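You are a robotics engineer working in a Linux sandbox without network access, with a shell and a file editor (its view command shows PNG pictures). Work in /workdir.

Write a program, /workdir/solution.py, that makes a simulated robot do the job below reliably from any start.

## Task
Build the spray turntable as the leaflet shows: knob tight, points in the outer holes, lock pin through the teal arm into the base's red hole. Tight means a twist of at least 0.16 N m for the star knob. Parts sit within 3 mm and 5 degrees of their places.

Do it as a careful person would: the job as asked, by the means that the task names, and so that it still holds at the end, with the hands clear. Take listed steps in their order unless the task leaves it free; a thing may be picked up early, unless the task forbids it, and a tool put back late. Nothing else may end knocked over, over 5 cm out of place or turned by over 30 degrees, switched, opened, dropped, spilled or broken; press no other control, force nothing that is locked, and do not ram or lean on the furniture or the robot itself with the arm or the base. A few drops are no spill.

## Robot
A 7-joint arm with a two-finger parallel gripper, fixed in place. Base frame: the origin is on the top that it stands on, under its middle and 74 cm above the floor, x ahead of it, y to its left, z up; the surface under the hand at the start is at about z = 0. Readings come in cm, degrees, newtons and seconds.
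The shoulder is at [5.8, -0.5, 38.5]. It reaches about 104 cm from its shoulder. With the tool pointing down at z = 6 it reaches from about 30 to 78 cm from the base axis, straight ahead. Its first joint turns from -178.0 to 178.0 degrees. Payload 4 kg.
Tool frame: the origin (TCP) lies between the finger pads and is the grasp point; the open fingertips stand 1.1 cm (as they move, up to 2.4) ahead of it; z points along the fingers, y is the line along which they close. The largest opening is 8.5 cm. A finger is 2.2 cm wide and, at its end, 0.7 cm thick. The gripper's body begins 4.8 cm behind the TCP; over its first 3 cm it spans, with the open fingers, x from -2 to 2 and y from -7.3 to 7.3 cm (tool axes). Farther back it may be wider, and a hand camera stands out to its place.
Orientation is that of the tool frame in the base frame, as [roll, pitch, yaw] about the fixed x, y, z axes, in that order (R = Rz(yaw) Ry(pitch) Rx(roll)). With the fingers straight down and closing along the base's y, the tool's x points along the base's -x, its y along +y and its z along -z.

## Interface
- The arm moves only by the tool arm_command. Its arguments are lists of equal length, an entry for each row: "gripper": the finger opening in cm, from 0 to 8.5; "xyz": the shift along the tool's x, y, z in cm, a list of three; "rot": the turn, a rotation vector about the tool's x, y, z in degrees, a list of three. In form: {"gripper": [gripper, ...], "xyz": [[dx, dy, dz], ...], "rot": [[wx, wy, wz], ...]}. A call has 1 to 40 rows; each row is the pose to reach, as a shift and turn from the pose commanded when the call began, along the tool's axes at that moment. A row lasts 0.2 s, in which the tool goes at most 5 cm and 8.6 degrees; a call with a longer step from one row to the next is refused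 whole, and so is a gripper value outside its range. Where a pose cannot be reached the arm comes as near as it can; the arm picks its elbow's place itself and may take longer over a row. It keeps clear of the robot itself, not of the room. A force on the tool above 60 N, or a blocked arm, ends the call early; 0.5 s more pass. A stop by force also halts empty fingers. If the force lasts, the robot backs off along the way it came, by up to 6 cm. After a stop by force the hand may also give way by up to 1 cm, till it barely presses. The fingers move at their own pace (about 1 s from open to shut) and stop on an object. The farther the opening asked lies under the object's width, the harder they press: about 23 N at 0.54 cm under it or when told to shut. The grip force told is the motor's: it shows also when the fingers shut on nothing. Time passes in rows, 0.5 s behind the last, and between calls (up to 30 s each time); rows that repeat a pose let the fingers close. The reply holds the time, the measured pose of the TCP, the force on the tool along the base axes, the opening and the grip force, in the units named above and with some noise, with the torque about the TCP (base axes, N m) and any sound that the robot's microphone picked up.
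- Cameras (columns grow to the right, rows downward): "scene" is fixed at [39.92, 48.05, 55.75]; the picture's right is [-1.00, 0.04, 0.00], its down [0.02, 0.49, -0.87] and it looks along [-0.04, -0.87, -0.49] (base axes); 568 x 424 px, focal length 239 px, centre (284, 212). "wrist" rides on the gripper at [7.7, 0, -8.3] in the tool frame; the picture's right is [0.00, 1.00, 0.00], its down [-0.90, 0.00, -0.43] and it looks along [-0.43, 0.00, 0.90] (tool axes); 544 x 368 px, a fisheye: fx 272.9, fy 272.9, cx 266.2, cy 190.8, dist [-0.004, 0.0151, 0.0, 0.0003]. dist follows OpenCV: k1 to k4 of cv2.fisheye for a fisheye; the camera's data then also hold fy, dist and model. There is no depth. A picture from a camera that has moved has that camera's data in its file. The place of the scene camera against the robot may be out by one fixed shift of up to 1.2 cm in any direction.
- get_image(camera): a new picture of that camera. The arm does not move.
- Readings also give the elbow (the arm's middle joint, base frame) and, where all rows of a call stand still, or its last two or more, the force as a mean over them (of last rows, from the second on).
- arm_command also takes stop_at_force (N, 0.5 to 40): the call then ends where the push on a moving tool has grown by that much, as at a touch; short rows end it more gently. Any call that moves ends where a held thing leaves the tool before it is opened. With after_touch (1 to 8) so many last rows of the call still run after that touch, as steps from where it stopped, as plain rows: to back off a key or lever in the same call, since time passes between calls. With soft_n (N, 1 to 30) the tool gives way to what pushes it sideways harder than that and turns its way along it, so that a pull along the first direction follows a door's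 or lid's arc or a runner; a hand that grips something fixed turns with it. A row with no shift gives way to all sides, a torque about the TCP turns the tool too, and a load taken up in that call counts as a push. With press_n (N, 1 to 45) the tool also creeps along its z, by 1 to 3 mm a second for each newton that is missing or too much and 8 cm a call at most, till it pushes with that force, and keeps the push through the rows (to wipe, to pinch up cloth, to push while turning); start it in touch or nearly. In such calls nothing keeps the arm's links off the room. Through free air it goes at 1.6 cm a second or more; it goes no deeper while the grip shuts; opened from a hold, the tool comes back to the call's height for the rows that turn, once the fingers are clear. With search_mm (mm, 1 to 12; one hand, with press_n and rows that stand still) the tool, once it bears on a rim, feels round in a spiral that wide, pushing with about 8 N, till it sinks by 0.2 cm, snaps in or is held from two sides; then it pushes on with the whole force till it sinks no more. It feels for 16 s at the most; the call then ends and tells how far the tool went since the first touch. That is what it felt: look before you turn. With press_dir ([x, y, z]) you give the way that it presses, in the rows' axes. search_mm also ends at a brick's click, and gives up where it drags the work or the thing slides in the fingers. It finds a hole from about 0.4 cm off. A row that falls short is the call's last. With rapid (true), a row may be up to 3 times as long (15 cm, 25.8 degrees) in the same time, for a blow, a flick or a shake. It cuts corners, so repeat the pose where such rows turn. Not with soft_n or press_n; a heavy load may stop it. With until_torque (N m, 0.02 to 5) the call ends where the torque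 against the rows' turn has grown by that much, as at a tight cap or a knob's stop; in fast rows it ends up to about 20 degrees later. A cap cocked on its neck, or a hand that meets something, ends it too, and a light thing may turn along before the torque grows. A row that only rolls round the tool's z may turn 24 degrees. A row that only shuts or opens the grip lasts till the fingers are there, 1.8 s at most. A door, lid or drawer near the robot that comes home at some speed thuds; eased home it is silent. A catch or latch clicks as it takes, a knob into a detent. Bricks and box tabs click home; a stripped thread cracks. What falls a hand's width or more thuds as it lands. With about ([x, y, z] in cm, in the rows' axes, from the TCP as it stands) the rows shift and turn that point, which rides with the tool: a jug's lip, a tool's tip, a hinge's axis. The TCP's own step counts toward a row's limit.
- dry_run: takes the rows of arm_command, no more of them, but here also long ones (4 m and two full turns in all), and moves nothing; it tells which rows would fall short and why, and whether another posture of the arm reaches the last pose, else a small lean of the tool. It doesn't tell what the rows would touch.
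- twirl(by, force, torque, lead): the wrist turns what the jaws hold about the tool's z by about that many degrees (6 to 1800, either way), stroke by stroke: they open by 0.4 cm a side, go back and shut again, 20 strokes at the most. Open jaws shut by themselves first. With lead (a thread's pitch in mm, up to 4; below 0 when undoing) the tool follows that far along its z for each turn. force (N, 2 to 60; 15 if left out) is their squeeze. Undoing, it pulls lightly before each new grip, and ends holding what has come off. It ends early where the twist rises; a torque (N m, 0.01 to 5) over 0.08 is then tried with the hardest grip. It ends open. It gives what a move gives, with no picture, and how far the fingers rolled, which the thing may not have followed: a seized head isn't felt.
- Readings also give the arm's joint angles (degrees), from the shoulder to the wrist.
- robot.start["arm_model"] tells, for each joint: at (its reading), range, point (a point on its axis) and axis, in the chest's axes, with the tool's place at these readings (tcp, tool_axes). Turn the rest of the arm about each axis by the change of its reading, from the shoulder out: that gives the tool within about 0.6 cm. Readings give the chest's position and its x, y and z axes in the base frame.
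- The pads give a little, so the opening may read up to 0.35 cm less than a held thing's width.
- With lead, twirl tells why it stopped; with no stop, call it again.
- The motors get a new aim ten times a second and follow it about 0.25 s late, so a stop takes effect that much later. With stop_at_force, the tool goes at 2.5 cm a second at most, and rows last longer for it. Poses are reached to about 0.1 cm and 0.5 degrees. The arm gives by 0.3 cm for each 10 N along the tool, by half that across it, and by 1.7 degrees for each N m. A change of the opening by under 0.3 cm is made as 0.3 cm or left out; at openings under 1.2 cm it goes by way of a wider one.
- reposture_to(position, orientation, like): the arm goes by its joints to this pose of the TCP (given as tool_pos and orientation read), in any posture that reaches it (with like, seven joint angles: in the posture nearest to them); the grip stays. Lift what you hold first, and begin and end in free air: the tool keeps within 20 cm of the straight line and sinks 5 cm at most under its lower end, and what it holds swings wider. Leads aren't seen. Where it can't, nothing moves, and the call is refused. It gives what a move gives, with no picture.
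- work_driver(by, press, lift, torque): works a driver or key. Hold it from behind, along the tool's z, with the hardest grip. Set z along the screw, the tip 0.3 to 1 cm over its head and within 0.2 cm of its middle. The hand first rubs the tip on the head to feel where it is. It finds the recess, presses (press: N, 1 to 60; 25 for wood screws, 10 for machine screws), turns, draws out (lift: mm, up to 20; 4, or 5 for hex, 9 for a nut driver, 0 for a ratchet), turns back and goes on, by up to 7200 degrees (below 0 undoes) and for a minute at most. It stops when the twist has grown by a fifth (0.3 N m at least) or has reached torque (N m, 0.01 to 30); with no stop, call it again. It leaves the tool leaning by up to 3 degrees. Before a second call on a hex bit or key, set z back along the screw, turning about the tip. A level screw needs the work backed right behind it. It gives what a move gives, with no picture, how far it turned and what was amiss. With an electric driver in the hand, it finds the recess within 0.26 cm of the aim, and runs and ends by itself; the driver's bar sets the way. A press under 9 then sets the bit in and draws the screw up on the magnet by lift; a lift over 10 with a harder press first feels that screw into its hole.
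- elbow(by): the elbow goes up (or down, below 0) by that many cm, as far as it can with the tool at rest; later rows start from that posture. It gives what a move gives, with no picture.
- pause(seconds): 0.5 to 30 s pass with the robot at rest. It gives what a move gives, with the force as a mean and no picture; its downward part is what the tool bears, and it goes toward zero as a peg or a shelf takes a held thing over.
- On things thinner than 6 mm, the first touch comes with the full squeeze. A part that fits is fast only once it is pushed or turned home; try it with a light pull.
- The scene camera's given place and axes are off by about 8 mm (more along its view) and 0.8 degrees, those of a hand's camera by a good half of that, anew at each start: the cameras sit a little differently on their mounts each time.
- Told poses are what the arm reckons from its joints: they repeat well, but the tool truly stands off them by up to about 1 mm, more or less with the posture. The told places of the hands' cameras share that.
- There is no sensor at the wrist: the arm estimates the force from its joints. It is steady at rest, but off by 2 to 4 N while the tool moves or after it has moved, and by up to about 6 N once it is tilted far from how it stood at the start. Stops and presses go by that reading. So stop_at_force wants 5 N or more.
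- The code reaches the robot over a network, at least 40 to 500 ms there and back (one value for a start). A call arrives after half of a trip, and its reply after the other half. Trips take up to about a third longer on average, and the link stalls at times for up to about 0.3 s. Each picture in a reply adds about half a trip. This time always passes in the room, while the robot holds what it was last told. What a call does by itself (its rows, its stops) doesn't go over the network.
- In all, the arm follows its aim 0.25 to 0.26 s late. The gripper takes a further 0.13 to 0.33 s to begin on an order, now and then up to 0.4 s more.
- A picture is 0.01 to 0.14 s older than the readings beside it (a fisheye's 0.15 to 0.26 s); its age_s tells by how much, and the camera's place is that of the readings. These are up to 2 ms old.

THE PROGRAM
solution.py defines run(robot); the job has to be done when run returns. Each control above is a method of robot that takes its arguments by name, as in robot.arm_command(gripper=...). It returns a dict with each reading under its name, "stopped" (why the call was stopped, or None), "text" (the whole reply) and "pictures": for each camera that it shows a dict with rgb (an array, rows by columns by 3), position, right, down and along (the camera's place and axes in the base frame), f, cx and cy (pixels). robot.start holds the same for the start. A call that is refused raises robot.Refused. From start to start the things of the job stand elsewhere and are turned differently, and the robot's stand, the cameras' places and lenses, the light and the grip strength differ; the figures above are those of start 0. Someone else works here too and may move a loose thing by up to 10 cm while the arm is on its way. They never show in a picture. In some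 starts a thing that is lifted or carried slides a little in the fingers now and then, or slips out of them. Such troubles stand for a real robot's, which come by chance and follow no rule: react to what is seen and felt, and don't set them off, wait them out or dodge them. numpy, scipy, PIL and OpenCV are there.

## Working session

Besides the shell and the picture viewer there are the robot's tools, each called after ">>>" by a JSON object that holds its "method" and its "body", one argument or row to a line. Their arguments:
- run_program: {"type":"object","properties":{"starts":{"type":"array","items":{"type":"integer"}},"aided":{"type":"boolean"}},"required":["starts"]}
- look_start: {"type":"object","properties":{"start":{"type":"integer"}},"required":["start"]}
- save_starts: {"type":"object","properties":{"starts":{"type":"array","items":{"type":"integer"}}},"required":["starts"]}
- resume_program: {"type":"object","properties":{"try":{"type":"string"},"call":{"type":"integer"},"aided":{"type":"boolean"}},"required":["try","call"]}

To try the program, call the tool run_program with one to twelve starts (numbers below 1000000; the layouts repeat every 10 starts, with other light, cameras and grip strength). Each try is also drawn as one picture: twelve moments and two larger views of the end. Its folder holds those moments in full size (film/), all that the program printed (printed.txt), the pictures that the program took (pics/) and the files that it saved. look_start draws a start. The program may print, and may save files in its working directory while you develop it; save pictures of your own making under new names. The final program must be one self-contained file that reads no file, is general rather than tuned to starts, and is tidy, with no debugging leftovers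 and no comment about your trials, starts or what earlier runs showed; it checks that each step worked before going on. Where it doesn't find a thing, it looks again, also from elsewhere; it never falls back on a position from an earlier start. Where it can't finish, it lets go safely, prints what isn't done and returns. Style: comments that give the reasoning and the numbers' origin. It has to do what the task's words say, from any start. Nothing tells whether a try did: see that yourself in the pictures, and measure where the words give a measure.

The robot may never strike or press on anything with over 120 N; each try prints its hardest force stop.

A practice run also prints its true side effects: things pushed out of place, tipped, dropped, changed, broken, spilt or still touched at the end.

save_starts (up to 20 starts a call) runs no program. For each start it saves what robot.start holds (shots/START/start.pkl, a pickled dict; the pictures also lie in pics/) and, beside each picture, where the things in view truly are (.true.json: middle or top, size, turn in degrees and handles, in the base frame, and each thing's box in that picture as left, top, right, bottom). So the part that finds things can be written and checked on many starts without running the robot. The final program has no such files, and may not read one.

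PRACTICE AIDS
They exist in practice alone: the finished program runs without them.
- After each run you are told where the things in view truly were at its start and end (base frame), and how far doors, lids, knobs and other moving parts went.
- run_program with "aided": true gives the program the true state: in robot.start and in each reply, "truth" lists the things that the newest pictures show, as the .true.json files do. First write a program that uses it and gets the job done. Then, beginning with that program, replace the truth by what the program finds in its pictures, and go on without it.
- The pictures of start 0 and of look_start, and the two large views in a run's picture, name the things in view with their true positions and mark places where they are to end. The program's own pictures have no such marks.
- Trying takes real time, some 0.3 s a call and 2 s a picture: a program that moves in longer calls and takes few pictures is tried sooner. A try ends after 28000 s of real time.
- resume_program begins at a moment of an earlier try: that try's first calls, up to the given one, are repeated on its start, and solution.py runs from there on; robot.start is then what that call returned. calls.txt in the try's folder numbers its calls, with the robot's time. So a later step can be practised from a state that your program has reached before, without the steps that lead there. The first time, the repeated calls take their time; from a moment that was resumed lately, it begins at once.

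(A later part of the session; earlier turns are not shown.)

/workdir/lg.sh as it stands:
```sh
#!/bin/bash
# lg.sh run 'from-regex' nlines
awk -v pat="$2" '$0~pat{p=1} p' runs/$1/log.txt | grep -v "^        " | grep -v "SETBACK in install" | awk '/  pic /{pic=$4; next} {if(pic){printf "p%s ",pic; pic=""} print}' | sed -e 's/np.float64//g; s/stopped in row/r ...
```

```bash
cd /workdir; ./lg.sh 015_start51 '== teal' 70 200 | grep -v " elbow {" | head -60
```

```text
 169 c96 persist =================== teal arm elbow 6 
 169 c97 dry would fall short: row 31, 32, 33, 34 (row 31: the arm would meet the robot's body; short by 0.0 cm and 23.0 degrees; another posture of the arm reache
 169 c98 dry would fall short: row 27, 33, 34, 35, 36, 37, 38, 39, 40 (row 27: joint 7 at its end (1 is at the shoulder); short by 0.0 cm and 7.0 degrees; another 
 169 c99 dry would fall short: row 32, 33, 34 (row 32: the arm would meet the robot's body; short by 0.0 cm and 23.0 degrees; another posture of the arm reaches th
 169 c100 dry would fall short: row 31, 32, 33 (row 31: the arm would meet the robot's body; short by 0.0 cm and 16.0 degrees; another posture of the arm reaches th
 169 c101 dry would fall short: row 27, 35, 36, 37, 38, 39, 40 (row 27: joint 7 at its end (1 is at the shoulder); short by 0.0 cm and 5.0 degrees; another posture 
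 169 c102 dry would fall short: row 32, 33 (row 32: the arm would meet the robot's body; short by 0.0 cm and 16.0 degrees; another posture of the arm reaches the la
 169 c103 dry would fall short: row 31, 32, 33 (row 31: the arm would meet the robot's body; short by 0.0 cm and 17.0 degrees; another posture of the arm reaches th
 169 c104 dry would fall short: row 27, 28, 35, 36, 37, 38, 39, 40 (row 27: joint 7 at its end (1 is at the shoulder); short by 0.0 cm and 13.0 degrees; another pos
 169 c105 dry would fall short: row 32, 33, 34 (row 32: the arm would meet the robot's body; short by 0.0 cm and 18.0 degrees; another posture of the arm reaches th
 169 c106 dry would fall short: row 31, 32, 33, 34, 35, 36 (row 31: the arm would meet the robot's body; short by 0.1 cm and 30.0 degrees; another posture of the ar
 169 c107 dry would fall short: row 27, 32, 33, 34, 35, 36, 37, 38, 39, 40 (row 27: joint 7 at its end (1 is at the shoulder); short by 0.0 cm and 9.0 degrees; anot
 169 c108 dry would fall short: row 32, 33, 34, 35 (row 32: the arm would meet the robot's body; short by 0.0 cm and 30.0 degrees; another posture of the arm reache
 169 c109 dry would fall short: row 31, 32, 33, 34 (row 31: the arm would meet the robot's body; short by 0.0 cm and 23.0 degrees; another posture of the arm reache
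 169 c110 dry would fall short: row 27, 28, 34, 35, 36, 37, 38, 39, 40 (row 27: joint 7 at its end (1 is at the shoulder); short by 0.0 cm and 13.0 degrees; another
 169 c111 dry would fall short: row 33, 34, 35 (row 33: the arm would meet the robot's body; short by 0.0 cm and 23.0 degrees; another posture of the arm reaches th
 169 c112 dry would fall short: row 31, 32, 33 (row 31: the arm would meet the robot's body; short by 0.0 cm and 16.0 degrees; another posture of the arm reaches th
 169 c113 dry would fall short: row 27, 28, 35, 36, 37, 38, 39, 40 (row 27: joint 7 at its end (1 is at the shoulder); short by 0.2 cm and 11.0 degrees; another pos
 169 c114 dry would fall short: row 33, 34 (row 33: the arm would meet the robot's body; short by 0.0 cm and 16.0 degrees; another posture of the arm reaches the la
 169 c115 dry would fall short: row 31, 32, 33, 34 (row 31: the arm would meet the robot's body; short by 0.0 cm and 25.0 degrees; another posture of the arm reache
 169 c116 dry would fall short: row 27, 28, 33, 34, 35, 36, 37, 38, 39, 40 (row 27: joint 7 at its end (1 is at the shoulder); short by 0.0 cm and 15.0 degrees; ano
 169 c117 dry would fall short: row 32, 33, 34, 35 (row 32: the arm would meet the robot's body; short by 0.0 cm and 25.0 degrees; another posture of the arm reache
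 169 c118 dry would fall short: row 31, 32 (row 31: the arm would meet the robot's body; short by 0.0 cm and 11.0 degrees; another posture of the arm reaches the la
 169 c119 dry would fall short: row 27, 28, 36, 37, 38, 39, 40 (row 27: joint 7 at its end (1 is at the shoulder); short by 0.2 cm and 11.0 degrees; another posture
 169 c120 dry would fall short: row 32, 33 (row 32: the arm would meet the robot's body; short by 0.0 cm and 11.0 degrees; another posture of the arm reaches the la
 169 c121 dry would fall short: row 31, 32 (row 31: the arm would meet the robot's body; short by 0.0 cm and 8.0 degrees; another posture of the arm reaches the las
 169 c122 dry would fall short: row 27, 28, 37, 38, 39, 40 (row 27: joint 7 at its end (1 is at the shoulder); short by 0.1 cm and 10.0 degrees; another posture of 
 169 c124 plan wooden arm hand [ 15.45 26.53 2.72 180.12 10. ] hold [ 10.12 0. -3.63 0. -10. ] n7 
p24 197 c130 spot wooden arm 0.05 [ 4.91 26.52 0.9 180.1 0. ] err[-0.09 0.02 -0. ] a0.1 tilt0 
p25 200 c132 spot wooden arm 0.03 [ 4.94 26.53 0.9 180.06 0. ] err[-0.06 0.03 -0. ] a0.1 tilt0 
 204 c134 arm_c {'stop_at_force': 10} [15.48, 26.51, 2.8] F [0.3, -1.4, 0.8] o 5.37 [ 53 53 -11 133 -17 0 137] 
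 206 c135 pick [10.07 -0. -3.7 -0. -9.9 ] o3.99 
p26 219 c141 measure_hold s1.00 [ 9.85 0.01 -4.63 0.03 -15.26] [34.84 30.01 9.48 57.63 -5.33] err[-0.06 0.01 -0.02] a-0.4 tilt5 
 219 c141 track [ 34.93 30.05 5.4 147.52 -0. ] err[-0.07 0.05 -0. ] a0.5 tilt0 
p27 230 c148 measure_hold s0.97 [ 9.65 -0. -5.32 -0.03 -19.19] [42.18 37.66 31.53 45.85 -9.06] err[-0.12 -0.04 -0.07] a-0.2 tilt9 
p28 236 c152 measure_hold s0.95 [ 9.59 0.01 -5.45 -0.02 -19.84] [ 31.94 40.11 31.19 106.34 -10.08] err[-0.06 0.01 0.09] a0.3 tilt10 
p29 244 c156 measure_hold s0.98 [ 9.45 0.01 -5.86 0.06 -22.2 ] [ 44.93 27.56 30.83 -13.88 -12.46] err[-0.07 0.06 -0.07] a0.1 tilt12 
 244 c156 take_stock mount [ 0.32 -0.1 0.58 -0.31 -0.09 0.03]
 251 c158 dry would fall short: row 30 (row 30: joint 4 at its end (1 is at the shoulder); short by 1.0 cm and 277.0 degrees; another posture of the arm reaches the
 251 c159 dry would fall short: row 25 (row 25: joint 6, 7 at its end (1 is at the shoulder); short by 0.1 cm and 5.0 degrees; another posture of the arm reaches th
 251 c160 dry would fall short: row 33 (row 33: joint 4 at its end (1 is at the shoulder); short by 1.3 cm and 264.0 degrees; another posture of the arm reaches the
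 251 c161 dry would fall short: row 30 (row 30: joint 4 at its end (1 is at the shoulder); short by 1.0 cm and 277.0 degrees; another posture of the arm reaches the
 251 c162 dry would fall short: row 25 (row 25: joint 6, 7 at its end (1 is at the shoulder); short by 0.1 cm and 5.0 degrees; another posture of the arm reaches th
 251 c163 dry would fall short: row 33 (row 33: joint 4 at its end (1 is at the shoulder); short by 1.3 cm and 264.0 degrees; another posture of the arm reaches the
 251 c164 dry would fall short: row 30 (row 30: joint 4 at its end (1 is at the shoulder); short by 1.0 cm and 277.0 degrees; another posture of the arm reaches the
 251 c165 dry would fall short: row 25 (row 25: joint 6, 7 at its end (1 is at the shoulder); short by 0.1 cm and 5.0 degrees; another posture of the arm reaches th
 251 c166 dry would fall short: row 33 (row 33: joint 4 at its end (1 is at the shoulder); short by 1.3 cm and 264.0 degrees; another posture of the arm reaches the
 257 c167 SETBACK in put_back there is no room to set the wooden arm down
p30 268 c174 measure_hold s0.98 [ 9.35 0.02 -6.02 0.06 -23.09] [ 35.59 42.09 30.66 21.75 -13.45] err[-0.11 -0.01 0.06] a-0.2 tilt14 
p31 274 c178 measure_hold s0.84 [ 9.33 0.01 -6.03 0.04 -23.16] [ 27.82 48.44 30.72 81.1 -13.17] err[-0.08 0.04 0.12] a0.1 tilt14 
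p32 281 c182 measure_hold s0.63 [ 9.24 0.16 -6.69 0.67 -28.8 ] [ 34.26 32.15 30.07 -38.02 -18.79] err[ 0.46 -0.15 0.87] a1.0 tilt22 
 281 c182 take_stock mount [ 0.32 -0.1 0.58 -0.31 -0.09 0.03]
 289 c184 dry would fall short: row 30 (row 30: joint 4 at its end (1 is at the shoulder); short by 0.9 cm and 303.0 degrees; another posture of the arm reaches the
 289 c185 dry would fall short: row 25, 26, 27, 28, 29, 30 (row 25: joint 6, 7 at its end (1 is at the shoulder); short by 0.1 cm and 38.0 degrees; another posture 
 289 c186 dry would fall short: row 31 (row 31: joint 4 at its end (1 is at the shoulder); short by 1.4 cm and 281.0 degrees; another posture of the arm reaches the
 292 c187 SETBACK in put_back there is no room to set the wooden arm down
p33 303 c194 measure_hold s0.98 [ 8.58 0.03 -7.54 0.12 -32.43] [ 37.99 39.32 29.09 71.13 -22.05] err[-0.11 0.02 -0.01] a0.1 tilt22 
p34 310 c198 measure_hold s1.00 [ 8.56 -0. -7.58 -0.01 -32.69] [ 28.43 37.45 29.03 131.21 -22.8 ] err[-0.07 -0.05 0.03] a0.2 tilt23 
p35 317 c202 measure_hold s0.98 [ 8.54 0.04 -7.6 0.18 -32.81] [ 44.38 31.98 29.01 11.34 -22.84] err[-0.02 -0.02 -0.09] a0.3 tilt23 
 317 c202 take_stock mount [ 0.32 -0.1 0.58 -0.31 -0.09 0.03]
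```

```bash
cd /workdir && ./lg.sh 015_start58 '== lock pin' 40 220 | grep -v " elbow {" | head -32; grep -h "=====" runs/015_start5[0257]/log.txt | awk '{printf "%s ", $NF} END{print ""}'; grep -c " elbow {" runs/015*/log.txt;  grep -B1 " elbow {" runs/015_start50/log.txt | cut -c1-250 | head -8
```

```text
 567 c263 persist =================== lock pin elbow 3 
 567 c265 plan point hand [45.44 18.98 4.95 0. 0. ] hold [ 0. 0. -1.95 0. -0. ] n7 
p47 573 c268 spot point 0.09 [45.51 19.03 3. 0. -0. ] err[ 0.01 -0.07 -0. ] tilt0 
p48 575 c270 spot point 0.01 [45.51 19.04 3. 0. -0. ] err[ 0.01 -0.06 -0. ] tilt0 
 579 c272 arm_c {'stop_at_force': 10} [45.56, 19.01, 4.89] F [-1.5, -1.1, 3.9] o 3.75 [ 27 51 3 108 -6 22 -20] 
 581 c273 pick [-0.09 0. -1.9 -0. -0.2 ] o2.37 
 584 c275 arm_c {} [52.72, 6.97, 13.53] F [-0.3, 2.6, 0.3] o 0.0 [ 11 42 4 101 -5 37 -10] ['heard: thud', 'row 11: the held thing left the tool; the commanded pose is now the measured one']
p51 603 c290 take_stock mount [-0.45 0.06 -0.19 -0.51 -0.11 -0.2 ]
 603 c292 plan point hand [ 50.55 11.25 4.05 315. 0. ] hold [ 0. 0. -1.95 0. 0. ] n6 
p52 614 c295 spot point 0.08 [ 50.6 11.32 2.1 315. -0. ] err[ 0. -0.08 -0. ] tilt0 
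p53 616 c297 spot point 0.02 [ 50.59 11.33 2.1 315. -0. ] err[-0.01 -0.07 -0. ] tilt0 
 621 c299 arm_c {'stop_at_force': 10} [50.64, 11.36, 4.06] F [-0.6, 1.0, 2.9] o 3.69 [ 15 53 1 104 -2 23 -57] 
 622 c300 pick [-0.01 -0. -1.96 0. -0.1 ] o2.37 
p54 628 c304 measure_hold s1.00 [-0.04 0. -1.93 -0. -0.19] [ 55.83 -12.49 11.66 -15.21 -0.26] err[ 0.03 -0.09 0.06] tilt0 
 628 c304 track [ 44.67 -2.46 5.4 318.46 0. ] err[-0.03 -0.06 -0. ] a0.5 tilt0 
p55 629 c306 measure_hold s0.98 [-0.02 0. -1.92 0. -0.3 ] [ 55.96 -12.46 10.64 -14.74 -0.37] err[ 0.06 -0.06 0.14] tilt0 
 629 c306 track [ 44.69 -2.45 5.4 318.6 0. ] err[-0.01 -0.05 -0. ] a0.6 tilt0 
 632 c308 arm_c {'stop_at_force': 7} [55.97, -12.37, 8.78] F [0.0, 2.2, 2.8] o 2.37 [-19 51 -8 93 10 36 -9] 
 632 c308 insert True [ 0.02 0. -0.04 -359.8 0.1 ] hand [ 55.95 -12.37 8.82 345. 0.3 ] 
p56 635 c311 track [ 44.7 -2.44 5.4 318.56 0. ] err[-0. -0.04 -0. ] a-0.4 tilt0 
 635 c311 sits point True share 0.95 [ 0.07 -0.05 0.21 0. -0. ] 
 635 c311 confirm point True [ 55.94 -12.37 6.9 -14.8 0. ] err[ 0.04 -0.07 0.1 ] tilt0 
 635 c311 persist =================== point 1 elbow 3 (10s)
 635 c313 plan point hand [50.2 22.32 4.95 0. 0. ] hold [ 0. 0. -1.95 0. -0. ] n6 
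p57 642 c316 spot point 0.16 [50.22 22.48 3. 0. -0. ] err[-0.08 -0.02 -0. ] tilt0 
p58 644 c318 spot point 0.05 [50.27 22.46 3. 0. -0. ] err[-0.03 -0.04 -0. ] tilt0 
 648 c320 arm_c {'stop_at_force': 10} [50.31, 22.45, 4.95] F [0.4, 2.4, 2.7] o 3.72 [ 22 54 -7 96 11 30 -36] 
 650 c321 pick [-0.04 -0. -1.97 -0. -0.1 ] o2.37 
p59 657 c325 measure_hold s1.00 [-0.04 -0.02 -1.96 0. -0.69] [ 34.68 -13.66 11.64 -29.88 -0.84] err[-0.01 -0.06 0.04] tilt0 
 657 c325 track [ 44.69 -2.45 5.4 408.31 0. ] err[-0.01 -0.05 -0. ] a0.3 tilt0 
p60 658 c327 measure_hold s1.00 [-0.04 -0.01 -1.95 0. -0.73] [ 34.69 -13.61 10.68 -29.87 -0.07] err[-0.01 -0.12 0.08] tilt1 
 658 c327 track [ 44.7 -2.48 5.4 408.3 0. ] err[ 0. -0.08 -0. ] a0.3 tilt0 
5 7 7 7 7 3 3 8 1 (2s) (2s) 4 1 6 5 5 6 7 7 1 8 3 2 4 3 2 7 (2s) 6 7 8 3 1 5 4 (4s) 4 4 4 14 5 10 7 7 8 2 6 4 11 (16s) 3 1 
runs/015_start50/log.txt:5
runs/015_start51/log.txt:6
runs/015_start52/log.txt:12
runs/015_start53/log.txt:3
runs/015_start54/log.txt:1
runs/015_start55/log.txt:0
runs/015_start56/log.txt:1
runs/015_start57/log.txt:7
runs/015_start58/log.txt:11
runs/015_start59/log.txt:3
  89 c56 plan bearing race hand [ 80.12 -18.33   3.32 285.    25.  ] hold [ -0.45  -0.    -1.46   0.   -25.  ] n6 
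  94 c58    elbow {'by': 30} [65.79, -15.1, 11.94] F [0.4, -1.2, -0.2] o 5.28 [  2  51  14  94  15  17 -53] ['out of reach, approached as far as the arm can: row 1']
--
 146 c99 plan wooden arm hand [ 25.26  -2.26   2.73 311.92 -15.  ] hold [-3.53 -0.   -2.84  0.   15.  ] n6 
 151 c101    elbow {'by': 30} [35.96, -4.72, 11.82] F [1.6, -1.1, -0.3] o 5.36 [-23  37 -13 127   8  24 -42] ['out of reach, approached as far as the arm can: row 1']
--
 160 c108 pick [-3.47 -0.   -2.88  0.   14.7 ] o3.99 
 165 c111    elbow {'by': 30} [35.27, -5.75, 12.26] F [-1.7, -0.2, -1.2] o 3.99 [-22  39 -12 120   9  36 -18] ['out of reach, approached as far as the arm can: row 1']
```

```bash
cd /workdir && wc src/*.py && cat src/a_shapes.py
```

```text
  338  2259 15312 src/a_shapes.py
  325  2223 17419 src/b_vision.py
  216  1470 11147 src/c_ways.py
   96   389  4150 src/d_arm.py
  603  3408 30412 src/e_job.py
 1578  9749 78440 total
"""Build the spray turntable in the leaflet's order.

The hand camera finds every part by its colour and outline, and looks again before each grip
and each fit. A box model of the work place picks grips and ways that touch nothing. Each step
is checked by what the fingers feel and by a picture; a step that fails is done again from a
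fresh survey. Lengths are in cm, angles in degrees.
"""
import collections
import copy
import functools
import itertools

import cv2
import numpy as np
from scipy.spatial.transform import Rotation


class Setback(Exception):
    """A step did not work; the message says what was seen or felt."""


# ---------------------------------------------------------------------------------------------
# Poses. The jaws always close along a level line, so five numbers place the hand or a thing:
# x, y, z, heading and lean. The axes are forward, left and up; a lean raises the forward axis.
# The hand's forward axis points to its camera, and its up axis away from the fingertips.

UP = np.array([0.0, 0.0, 1.0])
AS_TOOL = np.diag([1.0, -1.0, -1.0])


def wrap(angle):
    return (angle + 180) % 360 - 180


def level(heading):
    a = np.radians(heading)
    return np.stack([np.cos(a), np.sin(a), 0 * a], -1)


def axes(pose):
    lean = np.radians(pose[..., 4:])
    ahead = level(pose[..., 3])
    return np.stack([ahead * np.cos(lean) + UP * np.sin(lean), level(pose[..., 3] + 90),
                     UP * np.cos(lean) - ahead * np.sin(lean)], -1)


def pose_of(place, frame):
    heading = np.degrees(np.arctan2(-frame[0, 1], frame[1, 1]))
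    return np.array([*place, heading, np.degrees(np.arctan2(frame[2, 0], frame[2, 2]))])


def to_world(pose, points):
    return np.asarray(points, float) @ axes(pose).swapaxes(-1, -2) + pose[..., None, :3]


def to_local(pose, points):
    return (points - pose[:3]) @ axes(pose)


def moved(pose, ahead=0.0, left=0.0, up=0.0, turn=0.0, lean=0.0):
    shift = ahead * level(pose[3]) + left * level(pose[3] + 90) + up * UP
    return pose + [*shift, turn, lean]


def flipped(pose):
    """The same place for a thing that looks alike from both ends."""
    return np.array([*pose[:3], pose[3] + 180, -pose[4]])


def hold_of(hand, pose):
    """A thing's pose as the hand sees it."""
    return np.array([*to_local(hand, pose[:3]), wrap(pose[3] - hand[3]), pose[4] - hand[4]])


def carried(hand, hold):
    return np.concatenate([to_world(hand, [hold[:3]])[..., 0, :], hand[..., 3:] + hold[3:]], -1)


def hand_for(pose, hold):
    """The hand's pose that brings a thing, so held, to this pose."""
    hand = np.array([0, 0, 0, *(pose[3:] - hold[3:])])
    hand[:3] = pose[:3] - axes(hand) @ hold[:3]
    return hand


def apart(a, b):
    return np.linalg.norm(a[..., :2] - b[..., :2], axis=-1)


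# ---------------------------------------------------------------------------------------------
# Shapes. A box is its middle, its half sizes and the radius of its upright corners. An edge is
# a row of points, each with its direction, its outward normal and the depth of the wall below
# (negative if the wall is rounded off at the top).

def box(x0, x1, y0, y1, z0, z1, corner=0.0):
    low, high = np.sort([[x0, y0, z0], [x1, y1, z1]], 0)
    return np.array([*(high + low) / 2, *(high - low) / 2, corner])


def drum(radius, z0, z1, x=0.0, y=0.0):
    return box(x - radius, x + radius, y - radius, y + radius, z0, z1, radius)


def box_distance(b, points):
    q = np.abs(points - b[:3]) - b[3:6]
    x, y, z = q[..., 0] + b[6], q[..., 1] + b[6], q[..., 2]
    flat = np.hypot(np.maximum(x, 0), np.maximum(y, 0)) + np.minimum(np.maximum(x, y), 0) - b[6]
    return np.hypot(np.maximum(flat, 0), np.maximum(z, 0)) + np.minimum(np.maximum(flat, z), 0)


def box_skin(b, step):
    """Points on a box's surface, at most about a step apart."""
    ticks = [np.linspace(-1, 1, int(np.ceil(2 * half / step)) + 1) for half in b[3:6]]
    q = np.stack(np.meshgrid(*ticks), -1).reshape(-1, 3)
    q = q[np.abs(q).max(1) == 1]
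    if b[6]:
        q[:, :2] /= np.maximum(np.linalg.norm(q[:, :2], axis=1, keepdims=True), 1)
    return b[:3] + q * b[3:6]


def line(a, b, count, wall=0.0):
    """A straight edge; seen from above, its thing lies to the left of the way from a to b."""
    a, b = np.array(a, float), np.array(b, float)
    way = (b - a) / np.linalg.norm(b - a)
    points = a + (np.arange(count)[:, None] + 0.5) / count * (b - a)
    return np.hstack([points, np.tile([*way, *np.cross(way, UP), wall], (count, 1))])


def circle(radius, z, count, wall=0.0, x=0.0, hole=False):
    a = np.arange(count) * 360 / count
    points = level(a) * np.reshape(radius, (-1, 1)) + [x, 0, z]
    ways = np.roll(points, -1, 0) - np.roll(points, 1, 0)
    ways *= (-1 if hole else 1) / np.linalg.norm(ways, axis=1, keepdims=True)
    return np.hstack([points, ways, np.cross(ways, UP), np.full((count, 1), wall)])


def rectangle(half_x, half_y, z, counts, wall):
    c = [(-half_x, -half_y, z), (half_x, -half_y, z), (half_x, half_y, z), (-half_x, half_y, z)]
    return np.vstack([line(c[k], c[(k + 1) % 4], counts[k % 2], wall) for k in range(4)])


def lathe(*profile):
    """Points on a convex body of revolution with this (radius, z) profile."""
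    return np.vstack([circle(radius, z, 36)[:, :3] for radius, z in profile])


def straddle(edge, *gaps):
    """Pairs of spots, one inside and one outside of an edge."""
    return np.vstack([np.hstack([edge[:, :3] - gap * edge[:, 6:9], edge[:, :3] + gap * edge[:, 6:9]])
                      for gap in gaps])


class Model:
    """What a kind of thing looks like, what room it takes and how it is gripped.

    boxes: its bulk. edges, hulls: its crisp edges and its round, convex bodies.
    spots: by paint, pairs of spots of which the first has that paint and the second has not.
    rests: how it can lie, as (height over its support, lean, lowest and highest such support).
    period: the turn after which it looks the same, 0 if it is round. grain: the search step.
    width: across the grip. bite: how far the fingertips should reach past its origin.
    """

    def __init__(self, name, boxes, edges=(), hulls=(), spots=None, rests=(), period=0, grain=1.0,
                 width=0.0, bite=0.0):
        self.name, self.boxes, self.hulls, self.spots = name, boxes, hulls, spots
        self.edges = np.vstack([np.empty((0, 10)), *edges])
        self.rests, self.period, self.grain = rests, period, grain
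        self.width, self.bite = width, bite
        self.skin = np.vstack([box_skin(b, 1.7) for b in boxes]) if width else None


# All sizes of the job's things are measured from close pictures of the hand camera. The origin
# of a part is where it is gripped; that of the other things is on the table.

BORE, HOLE = 1.04, 0.41                              # radii of the holes for the spindle and for the pegs
RED_HOLE, INNER_HOLE, OUTER_HOLE = 5.5, 11.0, 15.0   # distances from the spindle
DISC_TOP, HUB_TOP, CROSS_TOP, STUD_TOP = 1.5, 3.2, 6.3, 8.1

BASE = Model(
    "base", [drum(8.5, 0, DISC_TOP), drum(2.2, DISC_TOP, HUB_TOP), drum(1.0, HUB_TOP, STUD_TOP)],
    [circle(8.5, DISC_TOP, 120, 1.05), circle(1.2, DISC_TOP, 24, x=RED_HOLE),
     circle(HOLE, DISC_TOP, 8, x=RED_HOLE)],
    spots={"dark": straddle(circle(8.5, 1.2, 18), 0.6, 1.5, 3.0),
           "red": straddle(circle(1.5, DISC_TOP, 8, x=RED_HOLE), 0.7)},
    rests=[(0, 0, 0, 0)], period=360, grain=1.5)

BOARD = Model(
    "bearing board", [box(-8, 8, -7, 7, 0, 0.7)] + [
        box(x - 1.2, x + 1.2, y - 2.1, y + 2.1, 0.7, 1.6) for x in (-4, 4) for y in (-3.6, 3.6)],
    [rectangle(8, 7, 0.7, (20, 20), 0.7)],
    spots={"wood": straddle(rectangle(8, 7, 0.6, (6, 6), 0), 0.4, 1.0)},
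    rests=[(0, 0, 0, 0)], period=180, grain=1.2)

BLOCK = Model(
    "point block", [box(-8.5, 8.5, -6, 6, 0, 2.4)], [rectangle(8.5, 6, 2.4, (20, 16), 2.4)],
    spots={"warm": straddle(rectangle(8.5, 6, 1.6, (6, 5), 0), 0.6, 1.4)},
    rests=[(0, 0, 0, 0)], period=180, grain=1.2)


def ring_model(name, radius, thickness, bite, **gaps):
    top = thickness / 2
    rims = np.vstack([circle(radius, top / 2, 17), circle(BORE, top / 2, 13, hole=True)])
    # Each ring's body is 0.4 cm thick. Its edges are rounded, so it looks a little slimmer.
    return Model(name, [drum(radius + 0.2, -top, top)],
                 [circle(radius - 0.015, 0.19, 48, 0.37), circle(BORE + 0.015, 0.19, 32, 0.37, hole=True)],
                 spots={paint: straddle(rims, *gaps[paint]) for paint in gaps}, rests=[(top, 0, 0, 7)],
                 grain=0.3, width=2 * radius, bite=top + bite)


# The rails leave 0.9 cm under a ring, so the fingertips can reach 0.6 cm below it. The washer
# is set down on the cross, where they can't: it is gripped less deep.
RACE = ring_model("bearing race", 1.98, 0.4, 0.6, grey=(0.13, 0.32))
CAGE = ring_model("roller cage", 1.94, 0.5, 0.6, yellow=(0.13, 0.32), brass=(0.3, 0.55))
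NYLON = ring_model("nylon washer", 2.2, 0.4, 0.25, grey=(0.13, 0.32))


def arm_model(name, paint, bore_height, holes):
    rim = rectangle(17, 2, 0.9, (56, 10), 1.8)
    edges = [rim[np.abs(rim[:, 0]) > 2.4], circle(BORE, bore_height, 24)]
    edges += [circle(HOLE, 0.9, 18, x=side * x) for x in holes for side in (1, -1)]
    return Model(name, [box(-17, 17, -2, 2, -0.9, 0.9)], edges,
                 spots={paint: straddle(rectangle(17, 2, 0.6, (10, 3), 0), 0.6, 1.5)},
                 rests=[(0.9, 0, 0, 2.5)], period=180, grain=1.2, width=4.0, bite=0.7)


TEAL = arm_model("teal arm", "teal", 0.0, (RED_HOLE, INNER_HOLE, OUTER_HOLE))
WOOD = arm_model("wooden arm", "wood", 0.9, (INNER_HOLE, OUTER_HOLE))
RINGS, BARS = (NYLON, RACE, CAGE), (TEAL, WOOD)

KNOB_DROP, PIN_DROP, PEG_DROP = 2.2, 6.7, 2.1   # from the origin down to the lower end

# The knob's six lobes have a rounded rim.
KNOB_RIM = circle(2.32 + 0.15 * np.cos(np.arange(72) * np.pi / 6), 0.22, 72, -0.7)
KNOB = Model(
    "star knob", [drum(2.35, -0.6, 0.6), drum(1.25, -KNOB_DROP, -0.6)], [KNOB_RIM],
    spots={"dark": straddle(KNOB_RIM[::3], 0.15, 0.4, 1.2) - np.tile(0.25 * UP, 2)},
    rests=[(KNOB_DROP, 0, 0, 7)], period=60, grain=0.5, width=4.68, bite=0.8)

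PIN = Model(
    "lock pin", [drum(0.9, -1.1, 1.2), drum(0.37, -PIN_DROP, -1.1)],
    [circle(0.6, 1.2, 24)],
    [lathe((0.73, -1.2), (0.9, -0.6), (0.9, 0.75), (0.6, 1.2)),
     lathe((0.39, -1.2), (0.39, -PIN_DROP + 0.2), (0.2, -PIN_DROP))],
    spots={"red": np.vstack([straddle(circle(r, z, 6), gap) for r, z, gap in
                             ((1.1, -0.8, 0.5), (1.1, 0.7, 0.5), (1.0, 0, 0.9))])},
    rests=[(PIN_DROP - 2.0, 0, 2.3, 2.5), (0.98, 85, 0, 7)], grain=0.4, width=1.8, bite=1.0)

POINT = Model(
    "painting point", [drum(1.2, -0.6, 1.2), drum(0.7, 1.2, 3.4), drum(0.35, -PEG_DROP, -0.6)],
    hulls=[lathe((1.2, -0.6), (1.2, 0.6), (0.15, 3.4)), lathe((0.35, -0.6), (0.35, -PEG_DROP))],
    spots={"orange": np.vstack([straddle(circle(r, z, 6), gap) for r, z, gap in
                                ((1.3, -0.4, 0.4), (1.3, 0.5, 0.4), (1.0, 1.7, 0.6), (1.0, 2.8, 0.95),
                                 (1.0, -1.6, 0.95))])},
    rests=[(0.6, 0, 2.3, 7), (PEG_DROP, 0, 0, 2), (1.33, 111, 0, 7)], grain=0.4, width=2.4, bite=0.45)

# The leaflet is an A3 sheet on a prop, with its origin in the middle of its lower edge. Its
# boxes are 1 cm too large, as it is only found roughly. The wall is somewhere behind it.
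SHEET = np.array([-13.4, 0, 26.5])


def sheet_spots():
    def spot(across, rise):
        return [*(SHEET * rise + [0, across, 0])]

    pairs = []
    for gap in (1.5, 3.5):
        pairs += [spot(y, gap / 25) + [gap, y, 0] for y in np.linspace(-17, 17, 10)]
        pairs += [spot(y, 1 - gap / 25) + spot(y, 1 + gap / 25) for y in np.linspace(-17, 17, 5)]
        pairs += [spot(s * (20 - gap), r) + spot(s * (21 + gap), r) for s in (1, -1) for r in np.linspace(0.1, 0.9, 7)]
    return np.array(pairs + [spot(y, r) + [5, y, 0] for y in np.linspace(-15, 15, 5) for r in (0.3, 0.5, 0.7)])


SHEET_CORNERS = [(0, 21, 0), SHEET + (0, 21, 0), SHEET - (0, 21, 0), (0, -21, 0), (0, 21, 0)]
LEAFLET = Model(
    "leaflet", [box(-21, 1 + SHEET[0] * k / 14, -22, 22, 0, SHEET[2] * (k + 1) / 14 + (k == 13))
                for k in range(14)] + [box(-60, -22, -150, 150, 0, 150)],
    [line(a, b, 30) for a, b in zip(SHEET_CORNERS, SHEET_CORNERS[1:])], spots={"print": sheet_spots()})

# The robot's own stand: foot, plate, column and pole.
STAND = Model("stand", [drum(13, 0, 6), box(-9, 12, -14, 21, 6, 10), drum(5, 10, 45, 6, 0),
                        drum(3, 10, 100, -5.5, 17)])


def tip_reach(opening):
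    """How far the fingertips stand ahead of the TCP: the fingers swing on links as they shut."""
    return float(np.interp(opening, [0, 2.4, 4, 5.5, 7, 8.5], [2.42, 2.4, 2.26, 2.01, 1.64, 1.12]))


def finger_model(opening):
    """The palm and both fingers with their links, and the edges of the pads as the hand camera sees them."""
    y, tip = opening / 2, -tip_reach(opening)
    boxes, edges, spots = [box(-3.8, 3.8, -4.3, 4.3, 7.8, 14)], [], []
    for s in (1, -1):
        inner, outer, end, root = s * (y + 0.02), s * (y + 0.67), tip + 0.31, tip + 3.72
        boxes += [box(-1.1, 1.1, inner, outer, tip, root),
                  box(-1.1, 1.1, outer, s * (y + 1.5), tip + 1, root),
                  box(-1.4, 1.4, s * max(y - 0.1, 0), s * (y + 3.2), root, tip + 6),
                  box(-2, 2, s * min(y, 1.6), s * min(y + 4.6, 7.3), tip + 6, tip + 11)]
        # The pad's corner is rounded, so its side ends 0.3 cm short of the tip.
        edges += [line((1.1, inner + s * 0.1, end), (1.1, outer - s * 0.1, end), 8),
                  line((0.7, inner, tip), (-0.8, inner, tip), 10),
                  line((-1.1, inner, end + 0.4), (-1.1, inner, root - 0.2), 14),
                  line((1.1, outer, end + 0.1), (1.1, outer, end + 0.7), 5),
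                  line((1.1, inner + s * 0.25, root), (1.1, outer - s * 0.1, root), 5)]
        for gap in (0.08, 0.2):
            spots += [[-1.1, inner + s * gap, z, -1.1, inner - s * gap, z] for z in (tip + 1, tip + 2.5)]
            spots += [[1.1 - gap, inner + s * w, end + gap, 1.1 + gap, inner + s * w, end - gap]
                      for w in (0.15, 0.4)]
    return Model("fingers", boxes, edges, spots={"shade": np.array(spots)}, width=8.5)


class Thing:
    def __init__(self, model, pose=None):
        self.model, self.pose = model, pose
        self.seat = None   # set once it is built in
        self.last_seen = None

    def lose(self):
        if self.pose is not None:
            self.last_seen, self.pose = self.pose, None

    def distance(self, points):
        local = to_local(self.pose, points)
        return np.min([box_distance(b, local) for b in self.model.boxes], 0)


def support(things, points, radius):
    """The height of what a small thing of this radius would lie on at these places."""
    height = np.zeros(len(points))
    for thing in things:
        if thing.model in (BASE, BOARD, BLOCK, TEAL, WOOD):
            local = to_local(thing.pose, points) * [1, 1, 0]
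            for b in thing.model.boxes[:1 if thing.model is BASE else None]:
                over = box_distance(b, local + UP * b[2]) < radius - 0.3
                height[over] = np.maximum(height[over], thing.pose[2] + b[2] + b[5])
    return height
```

```bash
cd /workdir && head -c 29000 src/b_vision.py
```

```text
# ---------------------------------------------------------------------------------------------
# Pictures.

# The hand camera's nominal place and axes (right, down, along) on the hand, as the robot tells.
CAMERA_PLACE = np.array([7.68, 0, 8.25])
CAMERA_AXES = np.array([[0, -1, 0], [-0.9027, 0, 0.4303], [-0.4303, 0, -0.9027]]).T


def ramp(value, none, full):
    return np.clip((value - none) / (full - none), 0, 1)


class View:
    """One picture with its camera. The mount (a shift and a turn) corrects the told camera."""

    def __init__(self, picture, mount=np.zeros(6)):
        self.picture = picture
        told = np.array([picture["right"], picture["down"], picture["along"]]).T
        self.told = Rotation.from_matrix(told).as_matrix()
        frame = self.told @ CAMERA_AXES.T
        self.hand = pose_of(picture["position"] - frame @ CAMERA_PLACE, frame)
        self.set_mount(mount)
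        rgb = cv2.GaussianBlur(picture["rgb"].astype(np.float32), (0, 0), 0.7) + 4
        rows, columns = np.indices(rgb.shape[:2])
        # The fisheye's picture is black beyond about 63 degrees from its axis.
        radius = np.hypot(columns - picture["cx"], rows - picture["cy"]) / picture["f"]
        self.hidden = np.uint8((radius > 1.09) & ("dist" in picture))
        self.hidden[[0, -1]] = self.hidden[:, [0, -1]] = 1
        self.rgb = rgb / self.white(rgb)
        self.paints = self.sort_paints()

    def set_mount(self, mount):
        self.place = self.picture["position"] + self.told @ mount[:3]
        self.axes = self.told @ Rotation.from_rotvec(np.radians(mount[3:])).as_matrix()
        return self

    def white(self, rgb):
        """The table is neutral and the brightest large thing in view: it shows the light."""
        colours = rgb[(self.hidden == 0) & (rgb.max(2) < 254) & (rgb.min(2) > 0.75 * rgb.max(2))]
        return np.median(colours[colours[:, 2] >= np.percentile(colours[:, 2], 75)], 0)

    def sort_paints(self):
        """Maps of how much each pixel looks like a paint. Colour ratios don't change with the
        light; each limit lies midway between the ratios of the things that it has to tell apart."""
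        r, g, b = np.log(self.rgb).transpose(2, 0, 1)
        red, blue, light = r - g, b - g, (r + g + b) / 3
        warm = ramp(blue, -0.09, -0.18)
        detail = np.abs(light - cv2.GaussianBlur(light, (0, 0), 2.5))
        return {"teal": ramp(red, -0.2, -0.35),
                "warm": warm,
                "wood": warm * ramp(red, 0.5, 0.35),
                "brass": 10 * ramp(-blue - 2 * red, 0, 0.4) * ramp(blue, -0.14, -0.26),
                "yellow": cv2.dilate(ramp(blue, -0.15, -0.25) * ramp(red, 0.26, 0.18), np.ones((3, 3))),
                "grey": 1 - 0.7 * warm,
                "orange": ramp(red, 0.35, 0.52) * ramp(blue, -0.33, -0.5),
                "red": ramp(red, 0.25, 0.5) * ramp(blue + 0.5 * red, -0.05, 0.1),
                "dark": ramp(light, -0.3, -0.45) * ramp(blue, -0.13, -0.06) * ramp(abs(red), 0.3, 0.2),
                "shade": ramp(light, -0.3, -0.8),
                "print": ramp(cv2.GaussianBlur(detail, (0, 0), 4), 0.012, 0.035)}

    def project(self, points):
        q = (points - self.place) @ self.axes
        lens = self.picture
        if "dist" in lens:
            off_axis = np.hypot(q[..., 0], q[..., 1]) + 1e-9
            angle = np.arctan2(off_axis, q[..., 2])
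            scale = angle * np.polyval([*lens["dist"][::-1], 1], angle ** 2) / off_axis
        else:
            scale = 1 / np.maximum(q[..., 2], 1e-3)
        return q[..., :2] * scale[..., None] * [lens["f"], lens.get("fy", lens["f"])] + [lens["cx"], lens["cy"]]

    def pixels(self, points):
        last = np.array(self.hidden.shape[::-1]) - 1
        uv = np.clip(np.rint(self.project(points)), 0, last).astype(int)
        return uv[..., 0], uv[..., 1], self.hidden[uv[..., 1], uv[..., 0]] == 0

    def hide(self, pose, boxes, margin=2):
        """Mark what these boxes cover in the picture as unknown."""
        for b in boxes:
            points = to_world(pose, box_skin(b, max(b[3:6]) / 8))
            points = points[(points - self.place) @ self.axes[:, 2] > 0.5]
            if len(points) > 2:
                hull = cv2.convexHull(np.int32(np.clip(self.project(points), -3000, 3000)))
                cv2.fillConvexPoly(self.hidden, hull, 1)
                cv2.polylines(self.hidden, [hull], True, 1, 2 * margin)

    def outline(self, model, pose, covers):
        """Points of the model that should show as edges, and their normals in the picture."""
        def pixel(points):
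            return self.project(to_world(pose, points))

        top, way, out, wall = np.split(model.edges, [3, 6, 9], 1)
        foot = top - np.abs(wall) * UP
        way = pixel(top + 0.01 * way) - pixel(top)
        # A wall that faces the camera ends at its foot; its top blurs into that unless it is tall.
        facing = (np.sum(out * (to_local(pose, self.place) - top), 1) > 0) & (wall[:, 0] != 0)
        (du, dv), (wu, wv) = (pixel(foot) - pixel(top)).T, way.T
        crisp = ~facing | (np.abs(du * wv - dv * wu) > 3 * np.hypot(wu, wv)) & (wall[:, 0] > 0)
        points, ways = [top[crisp], foot[facing]], [way[crisp], way[facing]]
        hulls = [cv2.convexHull(np.float32(pixel(body)), returnPoints=False)[:, 0] for body in model.hulls]
        for body, hull in zip(model.hulls, hulls):
            loop = body[[*hull, hull[0]]]
            run = np.cumsum([0, *np.linalg.norm(np.diff(pixel(loop), axis=0), axis=1)])
            at = np.arange(0.5, run[-1] - 0.5, 2.0)
            here, onward = (np.stack([np.interp(s, run, c) for c in loop.T], 1) for s in (at, at + 0.4))
            free = np.ones(len(at), bool)
            for other, corners in zip(model.hulls, hulls):
                if other is not body:
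                    polygon = np.float32(pixel(other[corners]))
                    free &= [cv2.pointPolygonTest(polygon, tuple(p), True) < -1.5 for p in pixel(here)]
            points.append(here[free])
            ways.append((pixel(onward) - pixel(here))[free])
        points, ways = np.vstack(points), np.vstack(ways)
        world = to_world(pose, points)
        seen = self.pixels(world)[2]
        sight = self.place - world
        sight /= np.linalg.norm(sight, axis=1, keepdims=True)
        rays = world[:, None] + sight[:, None] * np.arange(0.6, 12, 0.5)[:, None]
        for thing in covers:
            seen &= thing.distance(rays).min(1) > 0.1
        normals = ways[:, ::-1] * [1, -1] / (np.linalg.norm(ways, axis=1, keepdims=True) + 1e-12)
        return points[seen], normals[seen]

    def edge_offsets(self, pixels, normals, reach):
        """How far along each normal the best edge within reach lies; NaN where there is none."""
        if not len(pixels):
            return np.empty(0)
        steps = np.arange(-reach - 1, reach + 1.01, 0.25)
        across = pixels[:, None] + steps[:, None] * normals[:, None]
        beside = normals[:, None, ::-1] * [1, -1]
        profile = np.mean([cv2.remap(self.rgb, np.float32(across + k * beside), None, cv2.INTER_CUBIC,
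                                     borderMode=cv2.BORDER_REPLICATE) for k in (-1, 0, 1)], 0)
        slope = np.linalg.norm(profile[:, 4:] - profile[:, :-4], axis=-1)
        before, at, after, steps = slope[:, :-2], slope[:, 1:-1], slope[:, 2:], steps[3:-3]
        # A step of 2.5 % of the table's brightness per pixel stands clear of the cameras' grain.
        peaks = (at >= before) & (at > after) & (at > 0.025)
        merit = peaks * np.sqrt(at) * np.exp(-0.5 * (steps / reach) ** 2)
        best = np.arange(len(merit)), merit.argmax(1)
        bend = np.minimum(before[best] - 2 * at[best] + after[best], -1e-9)
        return np.where(merit[best] > 0, steps[best[1]] + 0.125 * (before[best] - after[best]) / bend, np.nan)


def likeness(model, poses, views):
    """From 0 to 1: how well the paints in the pictures agree with the model at each pose."""
    if len(poses) > 4000:
        return np.concatenate([likeness(model, part, views) for part in np.array_split(poses, 2)])
    total, count, spots = np.zeros(len(poses)), np.zeros(len(poses)), 0
    for paint, pairs in model.spots.items():
        points = to_world(poses, pairs.reshape(-1, 3))
        spots += len(pairs)
        for view in views:
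            column, row, seen = view.pixels(points)
            values = view.paints[paint][row, column]
            step = np.clip(values[:, ::2] - values[:, 1::2], -1, 1)
            if paint in ("grey", "yellow"):
                # A shiny ring takes on any shade, also that of its ground: any contrast counts.
                colours = view.rgb[row, column]
                contrast = np.linalg.norm(colours[:, ::2] - colours[:, 1::2], axis=-1)
                step = values[:, ::2] * ramp(contrast, 0.04, 0.2)
            seen = seen[:, ::2] & seen[:, 1::2]
            total += (step * seen).sum(1)
            count += seen.sum(1)
    # A thing of which little is in view earns little.
    return total / np.maximum(count, 0.55 * spots)


def polish(model, pose, views, steps):
    """Climb to the best likeness nearby, by these steps (see moved) and then by finer ones."""
    moves = np.array(list(itertools.product(*[(0, -s, s) if s else (0,) for s in steps])))
    for scale in (1, 1, 0.5, 0.5, 0.25):
        poses = np.array([moved(pose, *move) for move in moves * scale])
        scores = likeness(model, poses, views)
        pose = poses[scores.argmax()]
    return scores.max(), pose


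def search(model, views, middle, radius, others):
    """The likeliest poses of the model within a radius, best first, as (likeness, pose)."""
    ticks = np.arange(-int(radius / model.grain), int(radius / model.grain) + 1) * model.grain
    places = np.stack(np.meshgrid(ticks, ticks, [0.0]), -1).reshape(-1, 3)
    places = places[np.linalg.norm(places, axis=1) <= radius] + [*middle[:2], 0]
    floor = support(others, places, model.width / 2) if model.width else np.zeros(len(places))
    if model in BARS:
        floor[:] = 0
    found = []
    for height, lean, lowest, highest in model.rests:
        seeds = (places + (floor + height)[:, None] * UP)[(floor >= lowest) & (floor <= highest)]
        for thing in others:
            if not thing.seat or thing.model in (POINT, PIN, KNOB, NYLON):
                if bool(thing.model.width) == bool(model.width):
                    seeds = seeds[apart(seeds, thing.pose) > 1.8]
            if thing.model is BASE and model in RINGS:
                seeds = seeds[apart(seeds, thing.pose) > 3]
            if thing.model in (STAND, LEAFLET):
                seeds = seeds[thing.distance(seeds) > -0.5]
        period = 360 if lean else model.period
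        turn = 10 if model.grain > 1 else 20
        paint = next(iter(model.spots))
        if model not in RINGS:
            # Only places with some of the paint about them are worth the full test.
            about = seeds[:, None] + model.spots[paint][::4, :3].clip(-2.5, 2.5) * [1, 1, 0]
            hits = np.zeros(len(seeds))
            for view in views:
                column, row, seen = view.pixels(about)
                hits = np.maximum(hits, (view.paints[paint][row, column] * seen).mean(1))
            seeds = seeds[hits > 0.25]
        poses = np.array([[*seed, heading, lean] for seed in seeds for heading in range(0, period or 1, turn)])
        scores = likeness(model, poses, views) if len(poses) else np.zeros(1)
        for _ in range(3):
            if scores.max() > 0.15:
                best = poses[scores.argmax()]
                step = model.grain / 2
                found.append(polish(model, best, views, (step, step, 0, turn / 3 * bool(period), 0)))
                scores[apart(poses, best) < 3 * model.grain + 1] = 0
    return sorted(found, key=lambda pair: -pair[0])


def find_leaflet(views, base):
    """The leaflet stands near the work and faces it. Returns its pose and its outline's share."""
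    poses = np.array([[*(base[:3] + level(side) * distance), side + 180 + turn, 0]
                      for distance in np.arange(9, 45, 2.0) for side in np.arange(0, 360, 120 / distance)
                      for turn in range(-72, 73, 8)])
    steps = (1.5, 1.5, 0, 5, 0)
    pose = polish(LEAFLET, poses[likeness(LEAFLET, poses, views).argmax()], views, steps)[1]
    # The lines between its panels look like its sides, so places further along it are tried too.
    starts = [polish(LEAFLET, moved(pose, left=left), views, steps)[1] for left in (0, -4, 4, -8, 8, -12, 12)]
    fits = [fit(LEAFLET, start, views, steps, reaches=(10, 8, 5, 3, 2)) for start in starts]
    return max(fits, key=lambda pair: pair[1] + likeness(LEAFLET, pair[0][None], views)[0])


def settle(scene, spread, covers, reaches):
    """Fit models to the edges in pictures.

    scene(q) lists (view, model, pose) for the unknowns q, which are expected within their spread
    of 0. Returns q and the share of the visible outline that lies within a pixel of an edge.
    """
    q, spread = np.zeros(len(spread)), np.maximum(spread, 1e-4)
    for reach in reaches:
        marks, sought = [], 0
        for view, model, pose in scene(q):
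            points, normals = view.outline(model, pose, covers)
            pixels = view.project(to_world(pose, points))
            offsets = view.edge_offsets(pixels, normals, reach)
            found = ~np.isnan(offsets)
            marks.append((points[found], normals[found], (np.sum(pixels * normals, 1) + offsets)[found]))
            sought += len(points)

        def misfit(q):
            return np.concatenate([np.sum(view.project(to_world(pose, points)) * normals, 1) - edge
                                   for (view, _, pose), (points, normals, edge) in zip(scene(q), marks)])

        error = misfit(q)
        if len(error) < 12:
            return q, 0.0
        slopes = np.stack([misfit(q + step) - error for step in np.eye(len(q)) * 1e-3], 1) * 1e3
        for _ in range(5):
            # Neighbouring edge points err together, so the outline counts as a dozen readings
            # of 0.35 px for each picture. Stray edges are weighted down.
            weight = 100 * len(marks) / len(error) / (1 + (error / max(0.4, reach / 4)) ** 2)
            step = -np.linalg.solve(slopes.T * weight @ slopes + np.diag(spread ** -2.0),
                                    slopes.T @ (weight * error) + q / spread ** 2)
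            q, error = q + step, error + slopes @ step
    return q, np.sum(np.abs(error) < 1) / sought


def fit(model, pose, views, spread, covers=(), reaches=(5, 3, 2, 1.5)):
    q, share = settle(lambda q: [(view, model, moved(pose, *q)) for view in views], spread, covers, reaches)
    return moved(pose, *q), share


def best_fit(model, starts, views, spread, covers=()):
    """Edges only pull from a few pixels off, so several starts are tried; the first is favoured."""
    best = fit(model, starts[0], views, spread, covers)
    for start in starts[1:]:
        if best[1] < 0.93:
            pose, share = fit(model, start, views, spread, covers)
            best = (pose, share) if share > best[1] + 0.03 else best
    return best


def measure(model, pose, views, covers):
    """Fit a loose thing. One that has fallen may lie propped on another, so it is also tried
    raised and tilted, which has to fit clearly better."""
    turn = 6 * bool(model.period or abs(pose[4]) > 3)
    shifts = [(0, 0)]
    if not model.width:
        shifts += [(-0.6, 0), (0.6, 0), (0, -1), (0, 1), (-1.3, 0), (1.3, 0)]
    elif model in BARS:
        shifts += [(-0.6, 0), (0.6, 0)]
    elif len(views) == 1:
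        shifts += [(-0.12, 0), (0.12, 0), (0, -0.12), (0, 0.12)]
    starts = [moved(pose, *shift) for shift in shifts]
    pose, share = best_fit(model, starts, views, (0.5, 0.5, 0, turn, 0), covers)
    if model in BARS and share < 0.9:
        starts = [moved(pose, up=up, lean=lean) for up, lean in ((0, 0), (1, 3), (1, -3), (2, 7), (2, -7))]
        propped = best_fit(model, starts, views, (0.5, 0.5, 1, turn, 4), covers)
        if propped[1] > share + 0.1:
            return propped
    return pose, share


def calibrate(views, openings, base):
    """The hand camera's true mount. The pads, which ride with it, fix its place; the base, seen
    from afar at several headings, fixes its turn."""
    fingers = [finger_model(opening) for opening in openings]
    # A shift of the camera looks like the opposite shift of the fingers.
    ticks = np.arange(-1.3, 1.31, 0.07)
    shifts = np.array(list(itertools.product(ticks, ticks, np.arange(-1.8, 1.81, 0.3))))
    scores = sum(likeness(model, view.hand - np.pad(shifts @ view.told.T, ((0, 0), (0, 2))), [view])
                 for view, model in zip(views, fingers))
    rough = np.array([*shifts[scores.argmax()], 0, 0, 0])

    def pads(q):
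        return [(copy.copy(view).set_mount(rough + q[:6]), model, view.hand) for view, model in zip(views, fingers)]

    def pads_and_base(q):
        return pads(q) + [(view, BASE, moved(base, q[6], q[7], 0, q[8])) for view, _, _ in pads(q)]

    q, share = settle(pads, [0.4, 0.4, 0.6, 0.5, 0.5, 0.5], (), (5, 4, 3, 2))
    rough = rough + q
    base = polish(BASE, base, [view.set_mount(rough) for view in views], (0.5, 0.5, 0, 5, 0))[1]
    q, _ = settle(pads_and_base, [0.4, 0.4, 0.4, 0.8, 0.8, 0.8, 1, 1, 10], (), (6, 4, 3, 2, 1.5, 1.5))
    return rough + q[:6], share
```

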